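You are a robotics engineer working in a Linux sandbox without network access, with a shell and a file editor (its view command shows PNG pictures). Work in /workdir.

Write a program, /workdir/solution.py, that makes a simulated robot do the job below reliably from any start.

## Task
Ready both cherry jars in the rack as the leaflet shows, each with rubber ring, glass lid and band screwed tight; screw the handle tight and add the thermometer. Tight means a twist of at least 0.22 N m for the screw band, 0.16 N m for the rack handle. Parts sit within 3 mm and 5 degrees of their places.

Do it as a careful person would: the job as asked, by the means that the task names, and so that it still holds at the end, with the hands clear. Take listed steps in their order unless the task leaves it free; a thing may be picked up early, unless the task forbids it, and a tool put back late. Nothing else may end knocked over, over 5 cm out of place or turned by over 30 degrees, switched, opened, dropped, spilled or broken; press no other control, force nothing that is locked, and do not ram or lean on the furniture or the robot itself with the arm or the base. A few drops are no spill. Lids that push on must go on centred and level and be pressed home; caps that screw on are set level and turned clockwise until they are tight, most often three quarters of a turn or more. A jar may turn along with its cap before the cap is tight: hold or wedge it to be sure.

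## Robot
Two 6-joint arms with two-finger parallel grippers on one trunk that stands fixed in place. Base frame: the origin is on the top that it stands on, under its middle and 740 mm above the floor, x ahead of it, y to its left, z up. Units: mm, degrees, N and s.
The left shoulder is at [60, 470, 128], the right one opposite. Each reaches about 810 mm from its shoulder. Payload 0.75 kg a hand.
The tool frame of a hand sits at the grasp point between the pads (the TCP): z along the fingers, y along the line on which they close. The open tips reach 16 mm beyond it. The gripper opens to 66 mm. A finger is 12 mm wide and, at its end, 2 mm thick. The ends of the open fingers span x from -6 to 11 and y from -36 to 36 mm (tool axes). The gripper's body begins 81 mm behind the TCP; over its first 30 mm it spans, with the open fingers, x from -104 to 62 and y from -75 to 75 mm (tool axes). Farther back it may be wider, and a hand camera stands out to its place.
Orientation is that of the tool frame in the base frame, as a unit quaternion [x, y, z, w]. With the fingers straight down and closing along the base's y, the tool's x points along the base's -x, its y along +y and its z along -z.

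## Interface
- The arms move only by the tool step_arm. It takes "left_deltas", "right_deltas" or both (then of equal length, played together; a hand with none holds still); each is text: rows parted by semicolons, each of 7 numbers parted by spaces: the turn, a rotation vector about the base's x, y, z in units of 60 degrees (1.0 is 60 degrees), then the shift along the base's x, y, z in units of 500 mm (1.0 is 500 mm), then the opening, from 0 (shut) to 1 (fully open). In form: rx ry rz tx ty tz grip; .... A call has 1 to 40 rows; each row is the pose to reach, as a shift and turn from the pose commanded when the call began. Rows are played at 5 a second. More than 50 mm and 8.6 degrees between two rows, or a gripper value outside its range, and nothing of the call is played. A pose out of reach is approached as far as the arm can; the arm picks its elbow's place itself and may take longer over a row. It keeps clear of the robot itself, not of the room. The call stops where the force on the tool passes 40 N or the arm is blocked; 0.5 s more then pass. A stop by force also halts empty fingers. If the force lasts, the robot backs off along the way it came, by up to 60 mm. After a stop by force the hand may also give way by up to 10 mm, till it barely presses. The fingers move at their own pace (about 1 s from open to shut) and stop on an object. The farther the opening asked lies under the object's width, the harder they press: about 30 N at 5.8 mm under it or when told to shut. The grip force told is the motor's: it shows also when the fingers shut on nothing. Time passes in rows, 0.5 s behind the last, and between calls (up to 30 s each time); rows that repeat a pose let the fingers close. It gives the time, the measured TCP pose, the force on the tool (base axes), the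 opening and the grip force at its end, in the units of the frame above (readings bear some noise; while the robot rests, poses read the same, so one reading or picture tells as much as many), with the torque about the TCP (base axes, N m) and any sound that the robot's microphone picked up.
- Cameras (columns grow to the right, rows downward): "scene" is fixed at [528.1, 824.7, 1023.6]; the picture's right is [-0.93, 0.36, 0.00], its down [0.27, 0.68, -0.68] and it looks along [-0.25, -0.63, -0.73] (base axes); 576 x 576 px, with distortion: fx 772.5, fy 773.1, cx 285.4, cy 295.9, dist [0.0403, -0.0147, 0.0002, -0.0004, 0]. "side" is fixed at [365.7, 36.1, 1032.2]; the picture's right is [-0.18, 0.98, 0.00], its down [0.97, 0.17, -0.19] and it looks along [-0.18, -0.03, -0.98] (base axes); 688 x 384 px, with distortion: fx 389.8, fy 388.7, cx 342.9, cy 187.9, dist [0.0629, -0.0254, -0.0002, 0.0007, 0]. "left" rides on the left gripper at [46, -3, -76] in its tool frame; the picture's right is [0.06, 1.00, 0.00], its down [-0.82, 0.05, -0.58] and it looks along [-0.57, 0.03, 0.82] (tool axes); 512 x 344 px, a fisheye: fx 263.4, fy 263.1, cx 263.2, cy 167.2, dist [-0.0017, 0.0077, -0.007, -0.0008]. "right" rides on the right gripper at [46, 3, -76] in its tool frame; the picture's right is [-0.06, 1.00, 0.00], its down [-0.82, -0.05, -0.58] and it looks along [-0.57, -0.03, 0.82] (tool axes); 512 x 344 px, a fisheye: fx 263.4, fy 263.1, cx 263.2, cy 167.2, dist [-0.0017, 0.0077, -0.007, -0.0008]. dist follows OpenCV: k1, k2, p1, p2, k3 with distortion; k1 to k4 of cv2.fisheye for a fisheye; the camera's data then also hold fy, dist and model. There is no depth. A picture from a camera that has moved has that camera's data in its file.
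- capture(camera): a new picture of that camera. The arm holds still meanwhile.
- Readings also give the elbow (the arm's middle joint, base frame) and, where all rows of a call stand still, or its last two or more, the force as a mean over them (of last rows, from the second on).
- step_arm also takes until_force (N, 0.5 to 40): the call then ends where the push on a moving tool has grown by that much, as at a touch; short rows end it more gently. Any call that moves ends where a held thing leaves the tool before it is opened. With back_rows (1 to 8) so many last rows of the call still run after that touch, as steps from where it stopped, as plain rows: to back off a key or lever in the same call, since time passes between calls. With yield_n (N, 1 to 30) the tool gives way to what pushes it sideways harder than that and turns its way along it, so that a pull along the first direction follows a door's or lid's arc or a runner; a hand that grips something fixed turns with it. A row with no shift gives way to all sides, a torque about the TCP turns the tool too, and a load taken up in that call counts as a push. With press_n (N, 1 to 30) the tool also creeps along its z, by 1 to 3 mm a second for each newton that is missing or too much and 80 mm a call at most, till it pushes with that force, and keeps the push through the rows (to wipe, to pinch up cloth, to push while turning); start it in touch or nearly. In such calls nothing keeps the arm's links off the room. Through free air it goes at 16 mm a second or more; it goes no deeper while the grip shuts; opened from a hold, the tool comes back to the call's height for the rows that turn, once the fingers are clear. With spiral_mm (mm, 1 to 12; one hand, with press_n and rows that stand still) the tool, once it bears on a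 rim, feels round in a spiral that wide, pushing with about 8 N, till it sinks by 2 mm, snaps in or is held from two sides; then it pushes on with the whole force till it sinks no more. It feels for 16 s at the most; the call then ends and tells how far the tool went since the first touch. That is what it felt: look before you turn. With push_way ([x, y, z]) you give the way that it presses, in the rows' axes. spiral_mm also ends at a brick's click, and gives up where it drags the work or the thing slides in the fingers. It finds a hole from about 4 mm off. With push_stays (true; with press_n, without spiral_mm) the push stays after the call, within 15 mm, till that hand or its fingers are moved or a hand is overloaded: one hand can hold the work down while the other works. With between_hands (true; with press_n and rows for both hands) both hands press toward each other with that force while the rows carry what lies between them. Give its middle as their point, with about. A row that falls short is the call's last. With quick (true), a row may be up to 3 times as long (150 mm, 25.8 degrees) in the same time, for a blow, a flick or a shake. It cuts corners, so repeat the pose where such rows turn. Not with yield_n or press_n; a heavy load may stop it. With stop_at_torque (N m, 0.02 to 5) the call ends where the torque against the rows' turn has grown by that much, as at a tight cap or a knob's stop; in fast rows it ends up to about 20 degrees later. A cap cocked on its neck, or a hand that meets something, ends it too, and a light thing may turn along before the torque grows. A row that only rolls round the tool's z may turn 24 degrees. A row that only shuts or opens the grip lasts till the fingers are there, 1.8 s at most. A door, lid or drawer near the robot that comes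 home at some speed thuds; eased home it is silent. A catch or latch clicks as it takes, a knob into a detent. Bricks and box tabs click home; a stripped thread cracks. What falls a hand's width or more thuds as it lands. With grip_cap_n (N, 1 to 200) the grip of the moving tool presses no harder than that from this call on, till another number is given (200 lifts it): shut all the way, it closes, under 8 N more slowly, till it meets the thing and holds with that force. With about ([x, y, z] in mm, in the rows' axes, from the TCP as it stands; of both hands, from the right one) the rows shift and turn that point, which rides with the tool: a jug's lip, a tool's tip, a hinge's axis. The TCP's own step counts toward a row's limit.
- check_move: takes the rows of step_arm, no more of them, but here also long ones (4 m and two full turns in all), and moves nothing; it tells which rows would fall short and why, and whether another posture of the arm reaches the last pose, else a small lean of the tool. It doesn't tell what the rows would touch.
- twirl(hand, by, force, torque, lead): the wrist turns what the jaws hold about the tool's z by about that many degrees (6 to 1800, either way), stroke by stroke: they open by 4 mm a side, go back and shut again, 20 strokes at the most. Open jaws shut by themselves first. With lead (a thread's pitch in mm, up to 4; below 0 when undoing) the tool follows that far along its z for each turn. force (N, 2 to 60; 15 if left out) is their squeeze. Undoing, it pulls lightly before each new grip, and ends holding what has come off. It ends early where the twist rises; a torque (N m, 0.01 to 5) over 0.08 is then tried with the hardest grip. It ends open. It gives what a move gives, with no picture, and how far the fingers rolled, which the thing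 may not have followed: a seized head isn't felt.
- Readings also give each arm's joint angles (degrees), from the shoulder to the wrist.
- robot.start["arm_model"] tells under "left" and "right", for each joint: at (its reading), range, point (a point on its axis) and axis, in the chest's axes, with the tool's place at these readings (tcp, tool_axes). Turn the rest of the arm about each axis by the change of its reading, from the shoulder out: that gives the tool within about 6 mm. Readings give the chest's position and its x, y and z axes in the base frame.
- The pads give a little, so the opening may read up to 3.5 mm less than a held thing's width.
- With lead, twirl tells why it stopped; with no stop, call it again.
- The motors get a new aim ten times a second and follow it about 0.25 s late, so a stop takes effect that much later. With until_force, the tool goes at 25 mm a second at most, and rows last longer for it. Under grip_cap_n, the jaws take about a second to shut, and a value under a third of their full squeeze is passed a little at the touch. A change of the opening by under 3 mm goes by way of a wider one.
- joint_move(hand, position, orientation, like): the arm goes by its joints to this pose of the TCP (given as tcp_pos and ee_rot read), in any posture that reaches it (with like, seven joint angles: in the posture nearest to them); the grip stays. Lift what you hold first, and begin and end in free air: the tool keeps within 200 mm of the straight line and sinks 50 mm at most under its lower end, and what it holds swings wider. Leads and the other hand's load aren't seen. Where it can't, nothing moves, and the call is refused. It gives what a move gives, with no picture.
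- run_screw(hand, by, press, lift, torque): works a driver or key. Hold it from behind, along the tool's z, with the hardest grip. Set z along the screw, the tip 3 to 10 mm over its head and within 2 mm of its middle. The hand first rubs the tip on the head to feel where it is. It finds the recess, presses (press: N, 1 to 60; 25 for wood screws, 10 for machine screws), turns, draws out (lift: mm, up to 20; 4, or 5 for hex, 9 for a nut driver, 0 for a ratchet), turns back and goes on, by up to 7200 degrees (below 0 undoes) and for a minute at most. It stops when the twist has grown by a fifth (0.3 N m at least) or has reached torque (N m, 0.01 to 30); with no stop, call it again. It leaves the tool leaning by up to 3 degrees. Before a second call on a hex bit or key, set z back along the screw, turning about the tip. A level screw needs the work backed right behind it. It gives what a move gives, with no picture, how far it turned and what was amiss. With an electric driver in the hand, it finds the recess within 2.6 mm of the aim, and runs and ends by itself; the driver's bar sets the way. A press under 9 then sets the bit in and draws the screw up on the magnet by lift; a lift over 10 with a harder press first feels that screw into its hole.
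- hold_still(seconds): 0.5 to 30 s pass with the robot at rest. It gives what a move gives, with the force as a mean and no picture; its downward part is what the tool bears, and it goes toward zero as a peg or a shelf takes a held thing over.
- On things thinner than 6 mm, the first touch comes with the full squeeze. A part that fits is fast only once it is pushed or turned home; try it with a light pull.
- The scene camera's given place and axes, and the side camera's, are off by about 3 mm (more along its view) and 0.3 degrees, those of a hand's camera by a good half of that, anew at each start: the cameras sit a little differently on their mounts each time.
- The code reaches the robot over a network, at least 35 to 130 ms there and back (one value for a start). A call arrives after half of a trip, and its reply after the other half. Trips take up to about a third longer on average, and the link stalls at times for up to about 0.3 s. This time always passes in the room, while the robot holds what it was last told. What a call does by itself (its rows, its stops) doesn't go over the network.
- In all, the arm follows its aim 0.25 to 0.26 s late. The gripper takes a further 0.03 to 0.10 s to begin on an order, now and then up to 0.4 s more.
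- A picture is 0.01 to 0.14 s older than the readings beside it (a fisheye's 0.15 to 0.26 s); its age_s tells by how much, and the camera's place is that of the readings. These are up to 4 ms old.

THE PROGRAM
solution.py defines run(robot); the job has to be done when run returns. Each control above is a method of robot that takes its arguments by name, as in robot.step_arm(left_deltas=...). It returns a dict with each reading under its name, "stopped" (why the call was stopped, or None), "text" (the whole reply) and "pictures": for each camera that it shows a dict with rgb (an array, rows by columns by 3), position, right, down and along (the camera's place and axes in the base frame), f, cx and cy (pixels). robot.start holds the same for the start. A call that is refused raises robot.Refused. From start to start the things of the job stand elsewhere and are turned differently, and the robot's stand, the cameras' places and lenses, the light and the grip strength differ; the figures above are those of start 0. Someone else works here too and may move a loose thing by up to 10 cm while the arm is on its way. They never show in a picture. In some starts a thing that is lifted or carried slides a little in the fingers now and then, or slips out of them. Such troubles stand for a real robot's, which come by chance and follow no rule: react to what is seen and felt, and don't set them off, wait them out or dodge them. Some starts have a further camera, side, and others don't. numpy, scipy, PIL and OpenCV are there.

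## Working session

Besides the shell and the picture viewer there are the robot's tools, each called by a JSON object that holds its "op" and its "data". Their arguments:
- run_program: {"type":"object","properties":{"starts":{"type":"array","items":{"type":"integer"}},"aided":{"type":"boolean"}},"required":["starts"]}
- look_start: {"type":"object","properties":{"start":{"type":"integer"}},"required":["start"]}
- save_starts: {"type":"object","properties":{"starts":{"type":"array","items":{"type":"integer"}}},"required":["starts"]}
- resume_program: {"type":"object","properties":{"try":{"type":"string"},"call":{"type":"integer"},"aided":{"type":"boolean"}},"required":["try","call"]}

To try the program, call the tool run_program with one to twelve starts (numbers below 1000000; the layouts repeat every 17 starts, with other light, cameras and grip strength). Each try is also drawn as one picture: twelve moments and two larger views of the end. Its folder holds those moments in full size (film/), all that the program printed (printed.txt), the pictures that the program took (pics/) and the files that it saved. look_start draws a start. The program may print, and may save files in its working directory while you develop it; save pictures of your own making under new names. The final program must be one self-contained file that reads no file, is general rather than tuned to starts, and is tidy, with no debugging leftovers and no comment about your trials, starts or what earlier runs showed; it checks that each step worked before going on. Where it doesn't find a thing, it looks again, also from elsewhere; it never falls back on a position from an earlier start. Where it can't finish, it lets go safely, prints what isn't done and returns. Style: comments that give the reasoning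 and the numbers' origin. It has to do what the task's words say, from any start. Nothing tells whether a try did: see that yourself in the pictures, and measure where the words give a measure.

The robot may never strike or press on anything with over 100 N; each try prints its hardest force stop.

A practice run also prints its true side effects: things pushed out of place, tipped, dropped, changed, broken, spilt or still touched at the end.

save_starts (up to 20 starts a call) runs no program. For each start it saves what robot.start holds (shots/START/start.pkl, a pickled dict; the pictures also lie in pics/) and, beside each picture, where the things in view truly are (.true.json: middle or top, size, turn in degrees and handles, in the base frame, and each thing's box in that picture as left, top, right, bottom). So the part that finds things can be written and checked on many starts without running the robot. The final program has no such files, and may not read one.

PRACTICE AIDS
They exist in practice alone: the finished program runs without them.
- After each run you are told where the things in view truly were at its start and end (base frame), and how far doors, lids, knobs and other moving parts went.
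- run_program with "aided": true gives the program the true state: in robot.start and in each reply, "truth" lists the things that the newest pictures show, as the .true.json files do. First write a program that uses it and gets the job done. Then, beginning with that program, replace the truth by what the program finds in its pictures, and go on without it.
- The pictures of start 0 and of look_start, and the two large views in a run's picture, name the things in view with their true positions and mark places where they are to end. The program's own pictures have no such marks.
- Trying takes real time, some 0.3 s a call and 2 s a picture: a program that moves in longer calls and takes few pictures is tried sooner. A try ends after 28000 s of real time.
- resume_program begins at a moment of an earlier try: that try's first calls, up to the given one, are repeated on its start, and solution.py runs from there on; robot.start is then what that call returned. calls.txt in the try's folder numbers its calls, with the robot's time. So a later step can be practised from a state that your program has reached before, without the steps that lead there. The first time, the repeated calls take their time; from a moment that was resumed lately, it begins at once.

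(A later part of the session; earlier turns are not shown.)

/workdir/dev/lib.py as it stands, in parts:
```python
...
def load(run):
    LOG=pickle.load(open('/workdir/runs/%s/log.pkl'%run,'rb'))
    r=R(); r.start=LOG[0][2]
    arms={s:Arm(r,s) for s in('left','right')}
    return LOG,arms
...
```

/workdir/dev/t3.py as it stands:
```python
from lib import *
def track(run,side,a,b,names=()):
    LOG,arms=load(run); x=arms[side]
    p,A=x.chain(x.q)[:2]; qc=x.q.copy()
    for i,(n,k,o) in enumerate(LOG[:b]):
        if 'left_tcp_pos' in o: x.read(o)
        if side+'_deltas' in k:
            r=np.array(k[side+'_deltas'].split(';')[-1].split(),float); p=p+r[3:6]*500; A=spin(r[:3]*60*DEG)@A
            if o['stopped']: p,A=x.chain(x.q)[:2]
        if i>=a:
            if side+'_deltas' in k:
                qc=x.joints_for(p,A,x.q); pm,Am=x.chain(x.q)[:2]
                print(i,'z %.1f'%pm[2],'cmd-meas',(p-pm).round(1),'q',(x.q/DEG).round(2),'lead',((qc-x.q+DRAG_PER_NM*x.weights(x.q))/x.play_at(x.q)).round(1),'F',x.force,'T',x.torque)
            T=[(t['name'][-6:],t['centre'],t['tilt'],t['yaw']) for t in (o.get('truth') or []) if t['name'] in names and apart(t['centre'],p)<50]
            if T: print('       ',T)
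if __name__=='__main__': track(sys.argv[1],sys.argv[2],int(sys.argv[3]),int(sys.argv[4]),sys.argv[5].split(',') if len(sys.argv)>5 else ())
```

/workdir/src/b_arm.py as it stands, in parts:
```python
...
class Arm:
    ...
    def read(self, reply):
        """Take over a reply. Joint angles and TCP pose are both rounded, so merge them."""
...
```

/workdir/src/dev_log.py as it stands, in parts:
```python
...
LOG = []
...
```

View /workdir/runs/025_start92/film.png

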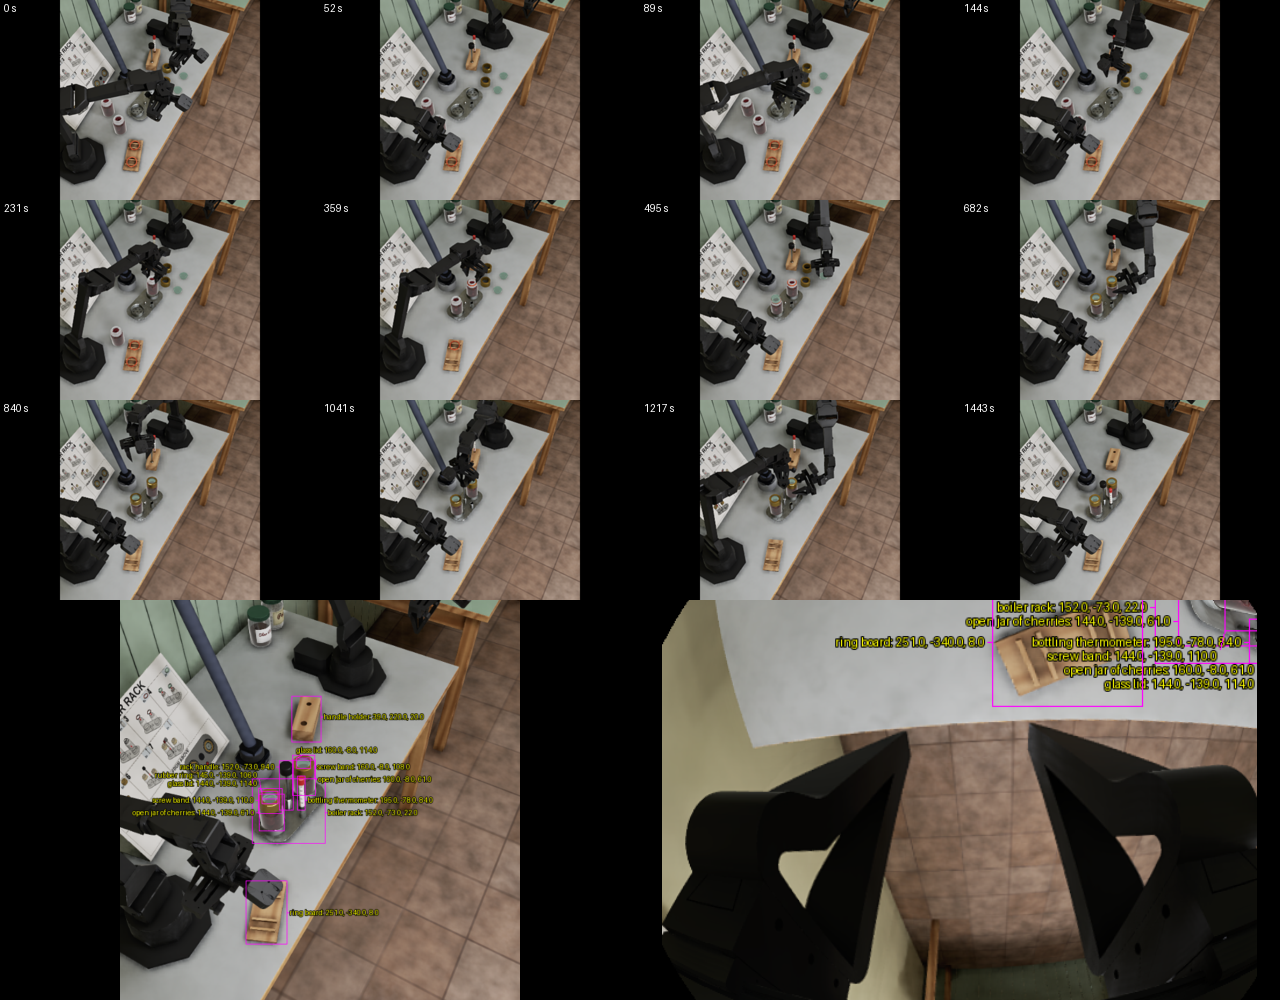

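```bash
cd /workdir && cat > dev/t4.py <<'E'
from lib import *
import re
for d in sorted(glob.glob('/workdir/runs/02[345]_start*')):
    run=d.split('/')[-1]; L=open(d+'/dev.txt').read().split('\n'); LOG=pickle.load(open(d+'/log.pkl','rb'))
    hs=[int(l.split()[0]) for k,l in enumerate(L) if ' highest ' in l and any('inserted rack handle' in x for x in L[k-3:k])]
    s=run[4:]+' '
    for i in hs[-1:]:
        side='left' if 'left' in list(LOG[i+1][1])[0] else 'right'
        ins=[l for l in L if 'inserted rack handle' in l][-1]
        s+=side[0]+' off '+re.search(r'\[.*?\]',ins).group(0)+' z '+' '.join('%.1f'%(LOG[j][2][side+'_tcp_pos'][2]-LOG[i-1][2][side+'_tcp_pos'][2]) for j in range(i+1,i+5))
        s+=' foot '+' '.join(str(next((t['foot_top_z'][0] for t in LOG[j][2]['truth'] if t['name']=='rack handle'),None)) for j in range(i,i+5))
    s+=' || '
    for l in L:
        if ' TIGHT ' in l:
            i=int(l.split()[0])-2; side='left' if 'left' in list(LOG[i][1])[0] else 'right'; T=LOG[i][2][side+'_wrist_torque']
            s+='sunk %s Txy %.2f Tz %.2f; '%(l.split()[4],np.hypot(*T[:2]),T[2])
    print(s)
E
cd dev; python3 t4.py | cut -c1-220; python3 t3.py 025_start92 left 571 579 | cut -c1-200; grep -h " holds " ../runs/02[345]*/dev.txt | sed 's/.*holds [0-9.]* \[//; s/\].*//' | awk '{printf "%.1f ", $3}'; echo; grep -h "===== hold" ../runs/02[345]*/dev.txt | sed 's/.*merit //' | awk '{printf "%s/%s ", $1,$NF}'
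```

```text
start18 l off [-0.01 -0.52 -0.58] z -0.1 -0.1 -0.1 0.0 foot 17.0 17.0 17.0 17.0 17.0 || sunk 6.5 Txy 0.16 Tz 0.28; sunk 6.5 Txy 0.02 Tz 0.36; sunk 4.88 Txy 0.38 Tz 0.32; 
start22 r off [-0.59 -1.18 -0.59] z 0.0 0.0 0.1 0.3 foot 17.0 17.0 17.0 17.0 17.0 || sunk 6.5 Txy 0.39 Tz 0.39; sunk 6.5 Txy 0.13 Tz 0.25; sunk 4.86 Txy 0.22 Tz 0.30; 
start23 l off [-0.06 -0.56  0.44] z -0.4 -0.4 -0.5 -0.3 foot 17.0 17.0 17.0 17.0 17.0 || sunk 6.46 Txy 0.11 Tz 0.40; sunk 6.5 Txy 0.15 Tz 0.30; sunk 4.88 Txy 0.19 Tz 0.33; 
start25 l off [-0.33 -0.62 -6.58] z -0.3 -0.6 -0.7 -1.7 foot 11.0 11.0 11.0 11.0 -4.0 || sunk 6.5 Txy 0.12 Tz 0.33; sunk 6.5 Txy 0.21 Tz 0.28; 
start29 r off [-0.03 -0.43 -0.14] z -0.1 -0.1 -0.2 0.1 foot 17.0 17.0 17.0 17.0 17.0 || sunk 6.46 Txy 0.12 Tz 0.35; sunk 6.5 Txy 0.20 Tz 0.30; sunk 4.87 Txy 0.37 Tz 0.30; 
start30 l off [ 0.9  -0.5  -0.99] z -0.1 -0.2 -0.2 -0.4 foot 17.0 17.0 17.0 17.0 17.0 || sunk 6.41 Txy 0.21 Tz 0.34; sunk 6.43 Txy 0.10 Tz 0.25; sunk 4.86 Txy 0.18 Tz 0.27; 
start41 l off [ 4.75 -6.63  3.62] z 0.0 0.2 2.7 37.3 foot 17.0 17.0 17.0 19.0 53.0 || sunk 6.46 Txy 0.34 Tz 0.32; sunk 6.48 Txy 0.32 Tz 0.28; 
start45 l off [-0.81  0.11 -0.29] z 0.0 -0.1 -0.1 -1.0 foot 17.0 17.0 17.0 17.0 17.0 || sunk 6.5 Txy 0.30 Tz 0.35; sunk 6.5 Txy 0.09 Tz 0.29; sunk 4.89 Txy 0.06 Tz 0.33; 
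start35 l off [-1.6  -0.41  4.51] z 0.0 -0.1 -0.1 -0.1 foot 17.0 17.0 17.0 17.0 17.0 || sunk 6.46 Txy 0.24 Tz 0.37; sunk 6.5 Txy 0.07 Tz 0.31; sunk 4.85 Txy 0.21 Tz 0.30; 
start46 r off [-0.15  2.25  4.22] z 0.4 0.6 0.6 0.4 foot 17.0 17.0 17.0 17.0 17.0 || sunk 6.5 Txy 0.11 Tz 0.33; sunk 6.44 Txy 0.08 Tz 0.39; sunk 4.9 Txy 0.07 Tz 0.31; 
start47 l off [ 0.79 -0.38  3.7 ] z -0.1 -0.1 -0.2 -0.4 foot 17.0 17.0 17.0 17.0 17.0 || sunk 6.43 Txy 0.08 Tz 0.36; sunk 6.5 Txy 0.40 Tz 0.33; sunk 4.88 Txy 0.02 Tz 0.27; 
start49 l off [-0.01 -1.68  4.34] z -0.2 -0.3 -0.3 -0.1 foot 17.0 17.0 17.0 17.0 17.0 || sunk 6.46 Txy 0.29 Tz 0.32; sunk 6.5 Txy 0.05 Tz 0.02; sunk 4.9 Txy 0.29 Tz 0.26; 
start58 l off [-0.58 -0.3   4.1 ] z -0.1 -0.2 -0.2 -2.2 foot 17.0 17.0 17.0 17.0 17.0 || sunk 6.5 Txy 0.23 Tz 0.45; sunk 6.46 Txy 0.28 Tz 0.35; sunk 4.87 Txy 0.35 Tz 0.29; 
start59 l off [ 1.12 -1.31  3.37] z 0.0 0.0 0.1 0.3 foot 17.0 17.0 17.0 17.0 17.0 || sunk 6.5 Txy 0.05 Tz 0.41; sunk 6.5 Txy 0.25 Tz 0.33; sunk 4.89 Txy 0.10 Tz 0.25; 
start62 l off [ 1.53 -1.63  4.3 ] z 0.1 0.1 0.0 0.1 foot 17.0 17.0 17.0 17.0 17.0 || sunk 6.5 Txy 0.12 Tz 0.32; sunk 6.46 Txy 0.17 Tz 0.41; sunk 4.88 Txy 0.14 Tz 0.25; 
start75 l off [-0.86 -0.33  3.59] z -0.1 -0.2 -0.3 -0.2 foot 17.0 17.0 17.0 17.0 17.0 || sunk 6.46 Txy 0.16 Tz 0.34; sunk 6.5 Txy 0.29 Tz 0.40; sunk 4.88 Txy 0.19 Tz 0.26; 
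start31 l off [-1.24 -0.18  3.01] z -0.1 -0.2 -0.2 -1.0 foot 17.0 17.0 17.0 17.0 17.0 || sunk 6.43 Txy 0.22 Tz 0.33; sunk 6.5 Txy 0.25 Tz 0.33; sunk 4.89 Txy 0.35 Tz 0.31; 
start36 l off [ 1.23 -1.45  4.13] z 0.0 -0.1 -0.2 -0.3 foot 17.0 17.0 17.0 17.0 17.0 || sunk 6.5 Txy 0.08 Tz 0.31; sunk 6.46 Txy 0.09 Tz 0.42; sunk 4.87 Txy 0.18 Tz 0.05; 
start37 l off [ 0.17 -1.91  4.22] z 0.2 4.7 6.8 6.7 foot 17.0 17.0 22.0 24.0 10.0 || sunk 6.46 Txy 0.18 Tz 0.33; sunk 6.5 Txy 0.07 Tz 0.31; 
start38 l off [-1.24 -2.87  3.93] z 1.9 6.3 5.7 5.1 foot 17.0 19.0 23.0 23.0 22.0 || sunk 6.43 Txy 0.23 Tz 0.28; sunk 6.44 Txy 0.20 Tz 0.37; 
start39 r off [-1.11  1.94  4.27] z -0.3 -0.5 -0.8 -0.7 foot 17.0 17.0 17.0 17.0 17.0 || sunk 6.43 Txy 0.26 Tz 0.28; sunk 6.49 Txy 0.10 Tz 0.01; sunk 4.87 Txy 0.31 Tz 0.34; 
start40 l off [ 1.31 -3.29  4.  ] z -0.1 -0.5 -0.7 2.2 foot 17.0 17.0 17.0 17.0 17.0 || sunk 6.5 Txy 0.30 Tz 0.33; sunk 6.5 Txy 0.19 Tz 0.31; sunk 4.89 Txy 0.13 Tz 0.32; 
start66 l off [-0.24  0.94  4.04] z 0.4 0.2 0.2 0.7 foot 17.0 17.0 17.0 17.0 17.0 || sunk 6.46 Txy 0.13 Tz 0.36; sunk 6.43 Txy 0.14 Tz 0.31; sunk 4.9 Txy 0.10 Tz 0.29; 
start92 l off [-0.16  0.6   4.35] z -0.1 -0.2 -0.3 -1.3 foot 17.0 17.0 17.0 17.0 17.0 || sunk 6.46 Txy 0.17 Tz 0.31; sunk 4.36 Txy 0.76 Tz 0.83; sunk 4.86 Txy 0.15 Tz 0.27; 
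571 z 164.0 cmd-meas [ 2.9 -1.6 -1.1] q [ 58.98  51.99  48.83  76.76  89.23 -96.17] lead [-0.9  0.9  3.3 -0.5 -7.8 -9.2] F [-6.9 12.4 -0.4] T [-0.01 -0.09  0.17]
572 z 74.0 cmd-meas [ 3.4 -3.9 -2.8] q [  58.92   59.23   52.51   77.03   87.33 -106.28] lead [-0.5  1.3  2.1  2.8 -9.9 -7.9] F [-3.6  6.2  1.9] T [ 0.04 -0.04 -0.01]
573 z 70.2 cmd-meas [ 1.4 -6.  -0.8] q [  58.92   59.97   51.91   77.39   86.85 -107.31] lead [ 1.3  1.5  0.   2.3 -9.1 -6.7] F [-6.4 10.4  2.3] T [ 0.07 -0.02 -0.19]
574 z 65.9 cmd-meas [-0.2 -4.6 -3.9] q [  60.7    60.37   52.03   77.97   85.53 -106.9 ] lead [ 1.8  1.4  1.7  1.8 -9.9 -4.6] F [-1.2  3.9  2.1] T [ 0.01  0.02 -0.22]
575 z 74.5 cmd-meas [ 1.  -6.1 20.6] q [  62.63   60.     50.91   78.48   83.73 -105.81] lead [  1.5  -0.5   2.1   2.3 -10.1  -9.3] F [ 2.7 -4.  -2.7] T [ 0.01  0.01 -0.16]
576 z 75.3 cmd-meas [ 2.9 -5.9 19.9] q [  62.83   59.97   50.6    78.11   83.84 -105.41] lead [  0.3  -0.4   2.7   5.  -10.6 -11.5] F [ 3.5 -6.  -0.4] T [ 0.18  0.18 -0.15]
577 z 75.2 cmd-meas [ 2.9 -5.9 20. ] q [  62.83   59.89   50.73   78.08   83.75 -105.38] lead [  0.3  -0.4   2.5   5.2 -10.2 -11.7] F [ 4.  -6.7  0.1] T [ 0.11  0.17 -0.14]
0.7 0.8 -0.8 0.7 0.5 0.8 0.2 -0.2 -0.7 1.1 1.8 1.0 2.8 -1.5 0.9 0.9 0.6 -0.1 3.3 0.1 -1.0 -9.2 1.2 1.0 0.3 0.0 -0.1 0.3 -0.5 0.5 -1.0 1.8 0.3 -0.6 -0.1 2.0 2.4 0.2 -0.7 0.1 1.5 0.5 -2.3 2.8 -0.3 -0.2 1.1 -0.0 0.0 -0.2 0.3 -1.9 0.9 0.2 0.3 -0.1 1.7 -0.5 -1.4 -0.8 -0.8 0.2 0.9 0.4 1.1 1.2 0.6 -1.0 0.1 7.7 0.0 
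15/100 15/100 19/280 15/100 16/100 18/280 16/100 14/100 19/280 15/100 15/100 19/280 19/280 19/280 15/90 16/100 18/280 9/90 15/100 19/280 16/100 4/70 9/100 15/100 18/280 15/100 15/100 19/280 15/100 16/90 18/280 9/90 15/90 19/280 16/100 9/60 19/280 16/100 3/60 19/280 15/100 15/100 19/280 9/100 15/100 19/280 16/100 3/60 19/280 15/100 15/100 19/280 16/100 15/100 19/280 16/100 10/100 16/100 12/70 15/100 16/100 18/280 15/100 14/100 19/280 16/100 9/60 19/280 16/100 6/70 19/280 
```

```bash
cd /workdir/dev; python3 t3.py 025_start37 left 745 790 | cut -c1-175 | sed -n '1,12p;22,40p'; python3 - <<'E'
import pickle
L=pickle.load(open('/workdir/runs/025_start37/log.pkl','rb'))
for i in (772,773): print(L[i][1]); print(L[i][2]['text'][:900])
E
```

```text
745 z 159.3 cmd-meas [-0.2 -0.5 -9.5] q [ 90.91  -2.03 105.71  -1.08  77.81  12.58] lead [ 2.8  2.1  2.1 -5.2 -4.8  4.2] F [-0.5 -1.3  3.2] T [ 0.23  0.   -0.04]
746 z 158.6 cmd-meas [ 0.  -0.5 -8.8] q [ 90.9   -2.   105.79  -1.01  77.69  12.58] lead [ 2.8  2.1  2.  -5.7 -4.2  4.3] F [0.8 3.4 4.7] T [0.   0.01 0.01]
747 z 158.6 cmd-meas [ 0.  -0.5 -8.8] q [ 90.9   -2.   105.79  -1.01  77.69  12.58] lead [ 2.8  2.1  2.  -5.7 -4.2  4.3] F [0.2 1.5 5.1] T [-0.04  0.02  0.  ]
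748 z 204.0 cmd-meas [0.6 0.4 6.4] q [91.   -3.47 98.69 -1.01 86.08 12.68] lead [ 2.3 -0.2  0.8 -5.6 -1.8  3.1] F [-0.1 -0.3 -5.5] T [-0.21  0.06 -0.04]
749 z 223.5 cmd-meas [0.8 1.4 7. ] q [91.07 -3.67 95.19 -1.08 89.78 12.68] lead [ 1.9 -0.4  0.8 -5.1 -1.3  2.8] F [ 0.5 -0.2 -5.4] T [-0.19  0.04 -0.03]
750 z 223.9 cmd-meas [ 2.5 -1.9 -3.1] q [67.    3.03 87.12 -1.11 91.49 -0.68] lead [ 1.5  1.6  0.6 -6.2 -2.4  2. ] F [-3.2  6.9 -4.8] T [-0.15 -0.08  0.01]
751 z 224.7 cmd-meas [ 2.6 -0.5 -2.2] q [ 63.79  28.09  50.41  -1.1  103.51  -9.99] lead [ 1.   1.   2.8 -7.2 -6.8  0. ] F [-6.3 11.2 -6.1] T [-0.13 -0.08  0.  ]
752 z 182.9 cmd-meas [ 0.8  2.4 13.2] q [ 63.73  26.38  61.26  -1.11  93.98 -10.04] lead [ 1.2 -0.7  3.  -7.1 -6.1  1.3] F [  5.5 -12.    1.5] T [0.17 0.07 0.03]
753 z 182.9 cmd-meas [ 0.8  2.4 13.2] q [ 63.72  26.36  61.3   -1.11  93.94 -10.04] lead [ 1.2 -0.6  3.  -7.  -5.9  1.3] F [  6.2 -11.8   2.4] T [ 0.19  0.08 -0.02]
755 z 223.3 cmd-meas [ 2.2 -0.2 -2. ] q [ 63.7   27.71  51.31  -1.01 102.52 -10.08] lead [ 1.4  1.1  2.4 -7.8 -5.2  0.6] F [-5.7 11.  -6.9] T [-0.14 -0.09  0.03]
756 z 208.8 cmd-meas [ 2.4 -0.3 -0.5] q [ 63.6   38.13  36.13  -0.7  107.22  -7.19] lead [ 1.2  1.3  0.8 -8.1 -2.   1.8] F [-6.1 13.  -8.3] T [-0.15 -0.14 -0.02]
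757 z 224.3 cmd-meas [ 0.5 -1.1 -4.1] q [ 75.55  37.56  34.07  -0.41 109.4    1.8 ] lead [ 2.1  1.4  2.2 -7.  -3.6  1.6] F [ 0.9 -3.9  3.7] T [ 0.2   0.08 -0.02]
767 z 169.2 cmd-meas [ 0.8  0.9 10.3] q [75.26 34.27 50.66 -0.02 96.78  2.2 ] lead [ 1.4  0.1  2.1 -6.2 -3.7  0.7] F [ 1.7 -3.8 -1. ] T [ 0.01 -0.07 -0.01]
768 z 169.1 cmd-meas [0.8 0.9 7.1] q [75.24 34.02 51.08  0.04 96.28  2.2 ] lead [ 1.5  0.3  2.4 -6.6 -4.   0.8] F [  3.3 -12.8   7.4] T [ 0.31 -0.01  0.04]
769 z 169.1 cmd-meas [0.8 1.  9.1] q [75.24 34.01 51.1   0.02 96.28  2.2 ] lead [ 1.5  0.3  1.6 -6.5 -2.3  0.7] F [  3.1 -12.6   4.1] T [ 0.1  -0.05  0.  ]
770 z 169.2 cmd-meas [0.8 0.9 9.1] q [75.21 33.96 51.18  0.1  96.22  2.19] lead [ 1.7  0.3  1.5 -7.  -2.   0.8] F [  2.8 -10.9   3.4] T [ 0.09 -0.04  0.02]
772 z 169.3 cmd-meas [ 1.  -0.4  8.9] q [75.2  33.94 51.18  0.1  96.53 -9.62] lead [ 2.1  0.4  1.1 -7.8 -3.1 -0.1] F [-0.9  4.4 -4.7] T [-0.28 -0.2   0.04]
773 z 173.9 cmd-meas [ 1.1 -0.5  4.4] q [ 75.19  33.97  50.26   0.22  97.08 -21.47] lead [ 2.5  0.6  2.1 -9.3 -5.1 -0.6] F [-2.   7.8 -4.3] T [-0.13 -0.07  0.  ]
774 z 176.0 cmd-meas [1.2 0.4 0.8] q [ 75.21  33.98  49.83   0.17  97.23 -33.51] lead [ 2.1  0.5  3.8 -8.8 -7.4 -0.6] F [ 1.4 -5.1  2.8] T [0.2  0.12 0.05]
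775 z 175.9 cmd-meas [1.2 0.4 0.9] q [ 75.2   33.99  49.83   0.21  97.24 -33.51] lead [ 2.2  0.5  3.8 -9.1 -7.4 -0.5] F [ 0.2  0.4 -0.7] T [-0.04 -0.03  0.02]
776 z 215.9 cmd-meas [ 0.7  1.8 18.9] q [ 75.2   29.73  49.48   0.17  96.36 -33.83] lead [  2.4  -1.2   4.1  -9.3 -10.7   1.5] F [-0.2  0.  -3.6] T [0.09 0.08 0.01]
777 z 216.7 cmd-meas [ 0.6  2.  18.1] q [ 75.19  29.71  49.37   0.19  96.36 -33.83] lead [  2.5  -1.2   4.3  -9.4 -10.7   1.5] F [ 0.  -0.7 -3.4] T [ 0.12  0.06 -0.03]
779 z 217.7 cmd-meas [ 0.5  1.8 17.1] q [ 75.17  29.63  49.31   0.19  96.41 -33.81] lead [  2.6  -1.2   4.4  -9.4 -11.    1.4] F [-0.4 -2.6 -1.4] T [ 0.08  0.06 -0.03]
780 z 218.9 cmd-meas [ 0.4  2.7 15.9] q [ 75.2   29.51  49.3    0.18  96.11 -33.81] lead [ 2.4 -1.1  4.4 -9.3 -9.4  1.4] F [ 1.9 -8.4  2.2] T [ 0.2   0.1  -0.04]
781 z 256.1 cmd-meas [-0.8  4.2 17.7] q [ 75.09  25.89  48.57   0.2   94.57 -33.83] lead [  3.2  -1.5   5.5  -9.8 -11.4   1.9] F [ 1.  -4.8 -1.6] T [-0.06  0.05 -0.05]
782 z 246.6 cmd-meas [-1.1  6.1  6.2] q [ 62.76  21.73  58.1   -8.71 115.11 -27.5 ] lead [ 2.  -0.9  5.4 -8.6 -7.   1.9] F [ 4.4 -9.1  3.5] T [-0.22 -0.03 -0.01]
783 z 246.7 cmd-meas [-1.2  5.7  6. ] q [ 62.72  21.71  58.11  -8.7  115.2  -27.51] lead [ 2.3 -0.8  5.4 -8.7 -7.5  2. ] F [ 4.  -8.7  1.9] T [-0.2  -0.07 -0.06]
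785 z 245.0 cmd-meas [-0.2  4.4  0.5] q [ 53.17   1.4   86.8  -10.53 105.6  -36.69] lead [ 1.7 -0.9  4.8 -7.9 -9.6  4.1] F [ 4.3 -7.1  3.5] T [0.14 0.13 0.04]
786 z 244.7 cmd-meas [-0.   3.9  0.8] q [ 53.11   1.33  86.95 -10.49 105.56 -36.71] lead [ 2.1 -0.8  4.5 -8.2 -9.4  4.2] F [ 3.9 -6.5  3. ] T [0.13 0.15 0.07]
788 z 245.7 cmd-meas [-1.6  2.9 -4.9] q [ 61.1  -24.43 112.28  -8.41 106.83 -27.68] lead [ 6.6 -0.8  4.2 -6.6 -5.6  6.2] F [ 3.6 -3.4  2.1] T [-0.17 -0.13 -0.06]
789 z 245.6 cmd-meas [-0.9  2.3 -4.8] q [ 61.18 -24.53 112.41  -8.41 106.93 -27.68] lead [ 6.  -0.6  4.  -6.6 -6.2  6.2] F [ 3.6 -4.4  1.2] T [-0.12 -0.13 -0.04]
{'left_deltas': '0.001252 -0.000193 -0.066637 0.000001 -0.000195 0.000037 0.000000;0.002458 -0.000293 -0.133275 0.000001 -0.000386 0.000072 0.000000;0.003615 -0.000304 -0.199916 -0.000001 -0.000573 0.000107 0.000000'}
t: 1098.0
left_tcp_pos: [189.9, -23.3, 169.4]
left_ee_rot: [0.674, 0.738, 0.007, -0.013]
left_contact_force: [-0.9, 4.4, -4.7]
left_wrist_torque: [-0.28, -0.2, 0.04]
left_opening: 30.4
left_finger_force: 33.0
left_joint angles: [75.2, 34.0, 0.0, 51.2, 0.1, 96.5, -9.6]
left_elbow: [115.1, 259.8, 343.8]
right_tcp_pos: [259.8, -441.3, 262.7]
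right_ee_rot: [-0.016, 1.0, 0.023, 0.004]
right_contact_force: [-0.4, 0.0, -0.8]
right_wrist_torque: [0.02, 0.02, 0.03]
right_opening: 65.9
right_finger_force: 0.0
right_joint angles: [5.7, -29.8, 0.0, 111.3, 2.6, 97.8, 4.2]
right_elbow: [-37.0, -479.8, 418.0]
left joints allow a turn about the tool's z of: [160.0, -180.0]
chest position: [-0.1, -0.0, 127.9]
chest axes: [[1.0, 0.0, 0.0], [0.0, 1.0, 0.0], [0.0, 0.0, 1.0]]
{'left_deltas': '0.001180 -0.000240 -0.066618 -0.000013 -0.000666 -0.000000 0.000000;0.002337 -0.000385 -0.133235 -0.000028 -0.001325 -0.000004 0.000000;0.003469 -0.000435 -0.199853 -0.000046 -0.001975 -0.000013 0.000000'}
t: 1099.2
left_tcp_pos: [189.8, -24.3, 173.9]
left_ee_rot: [0.746, 0.665, 0.003, -0.011]
left_contact_force: [-2.0, 7.8, -4.3]
left_wrist_torque: [-0.13, -0.07, 0.0]
left_opening: 30.4
left_finger_force: 32.9
left_joint angles: [75.2, 34.0, 0.0, 50.3, 0.2, 97.1, -21.5]
left_elbow: [115.1, 259.8, 343.8]
right_tcp_pos: [259.8, -441.3, 262.7]
right_ee_rot: [-0.016, 1.0, 0.023, 0.004]
right_contact_force: [-1.6, -0.1, -0.2]
right_wrist_torque: [-0.01, 0.03, 0.04]
right_opening: 65.9
right_finger_force: 0.1
right_joint angles: [5.7, -29.8, 0.0, 111.3, 2.6, 97.8, 4.2]
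right_elbow: [-37.0, -479.8, 418.0]
left joints allow a turn about the tool's z of: [150.0, -190.0]
chest position: [-0.1, -0.0, 127.9]
chest axes: [[1.0, 0.0, 0.0], [0.0, 1.0, 0.0], [0.0, 0.0, 1.0]]
```

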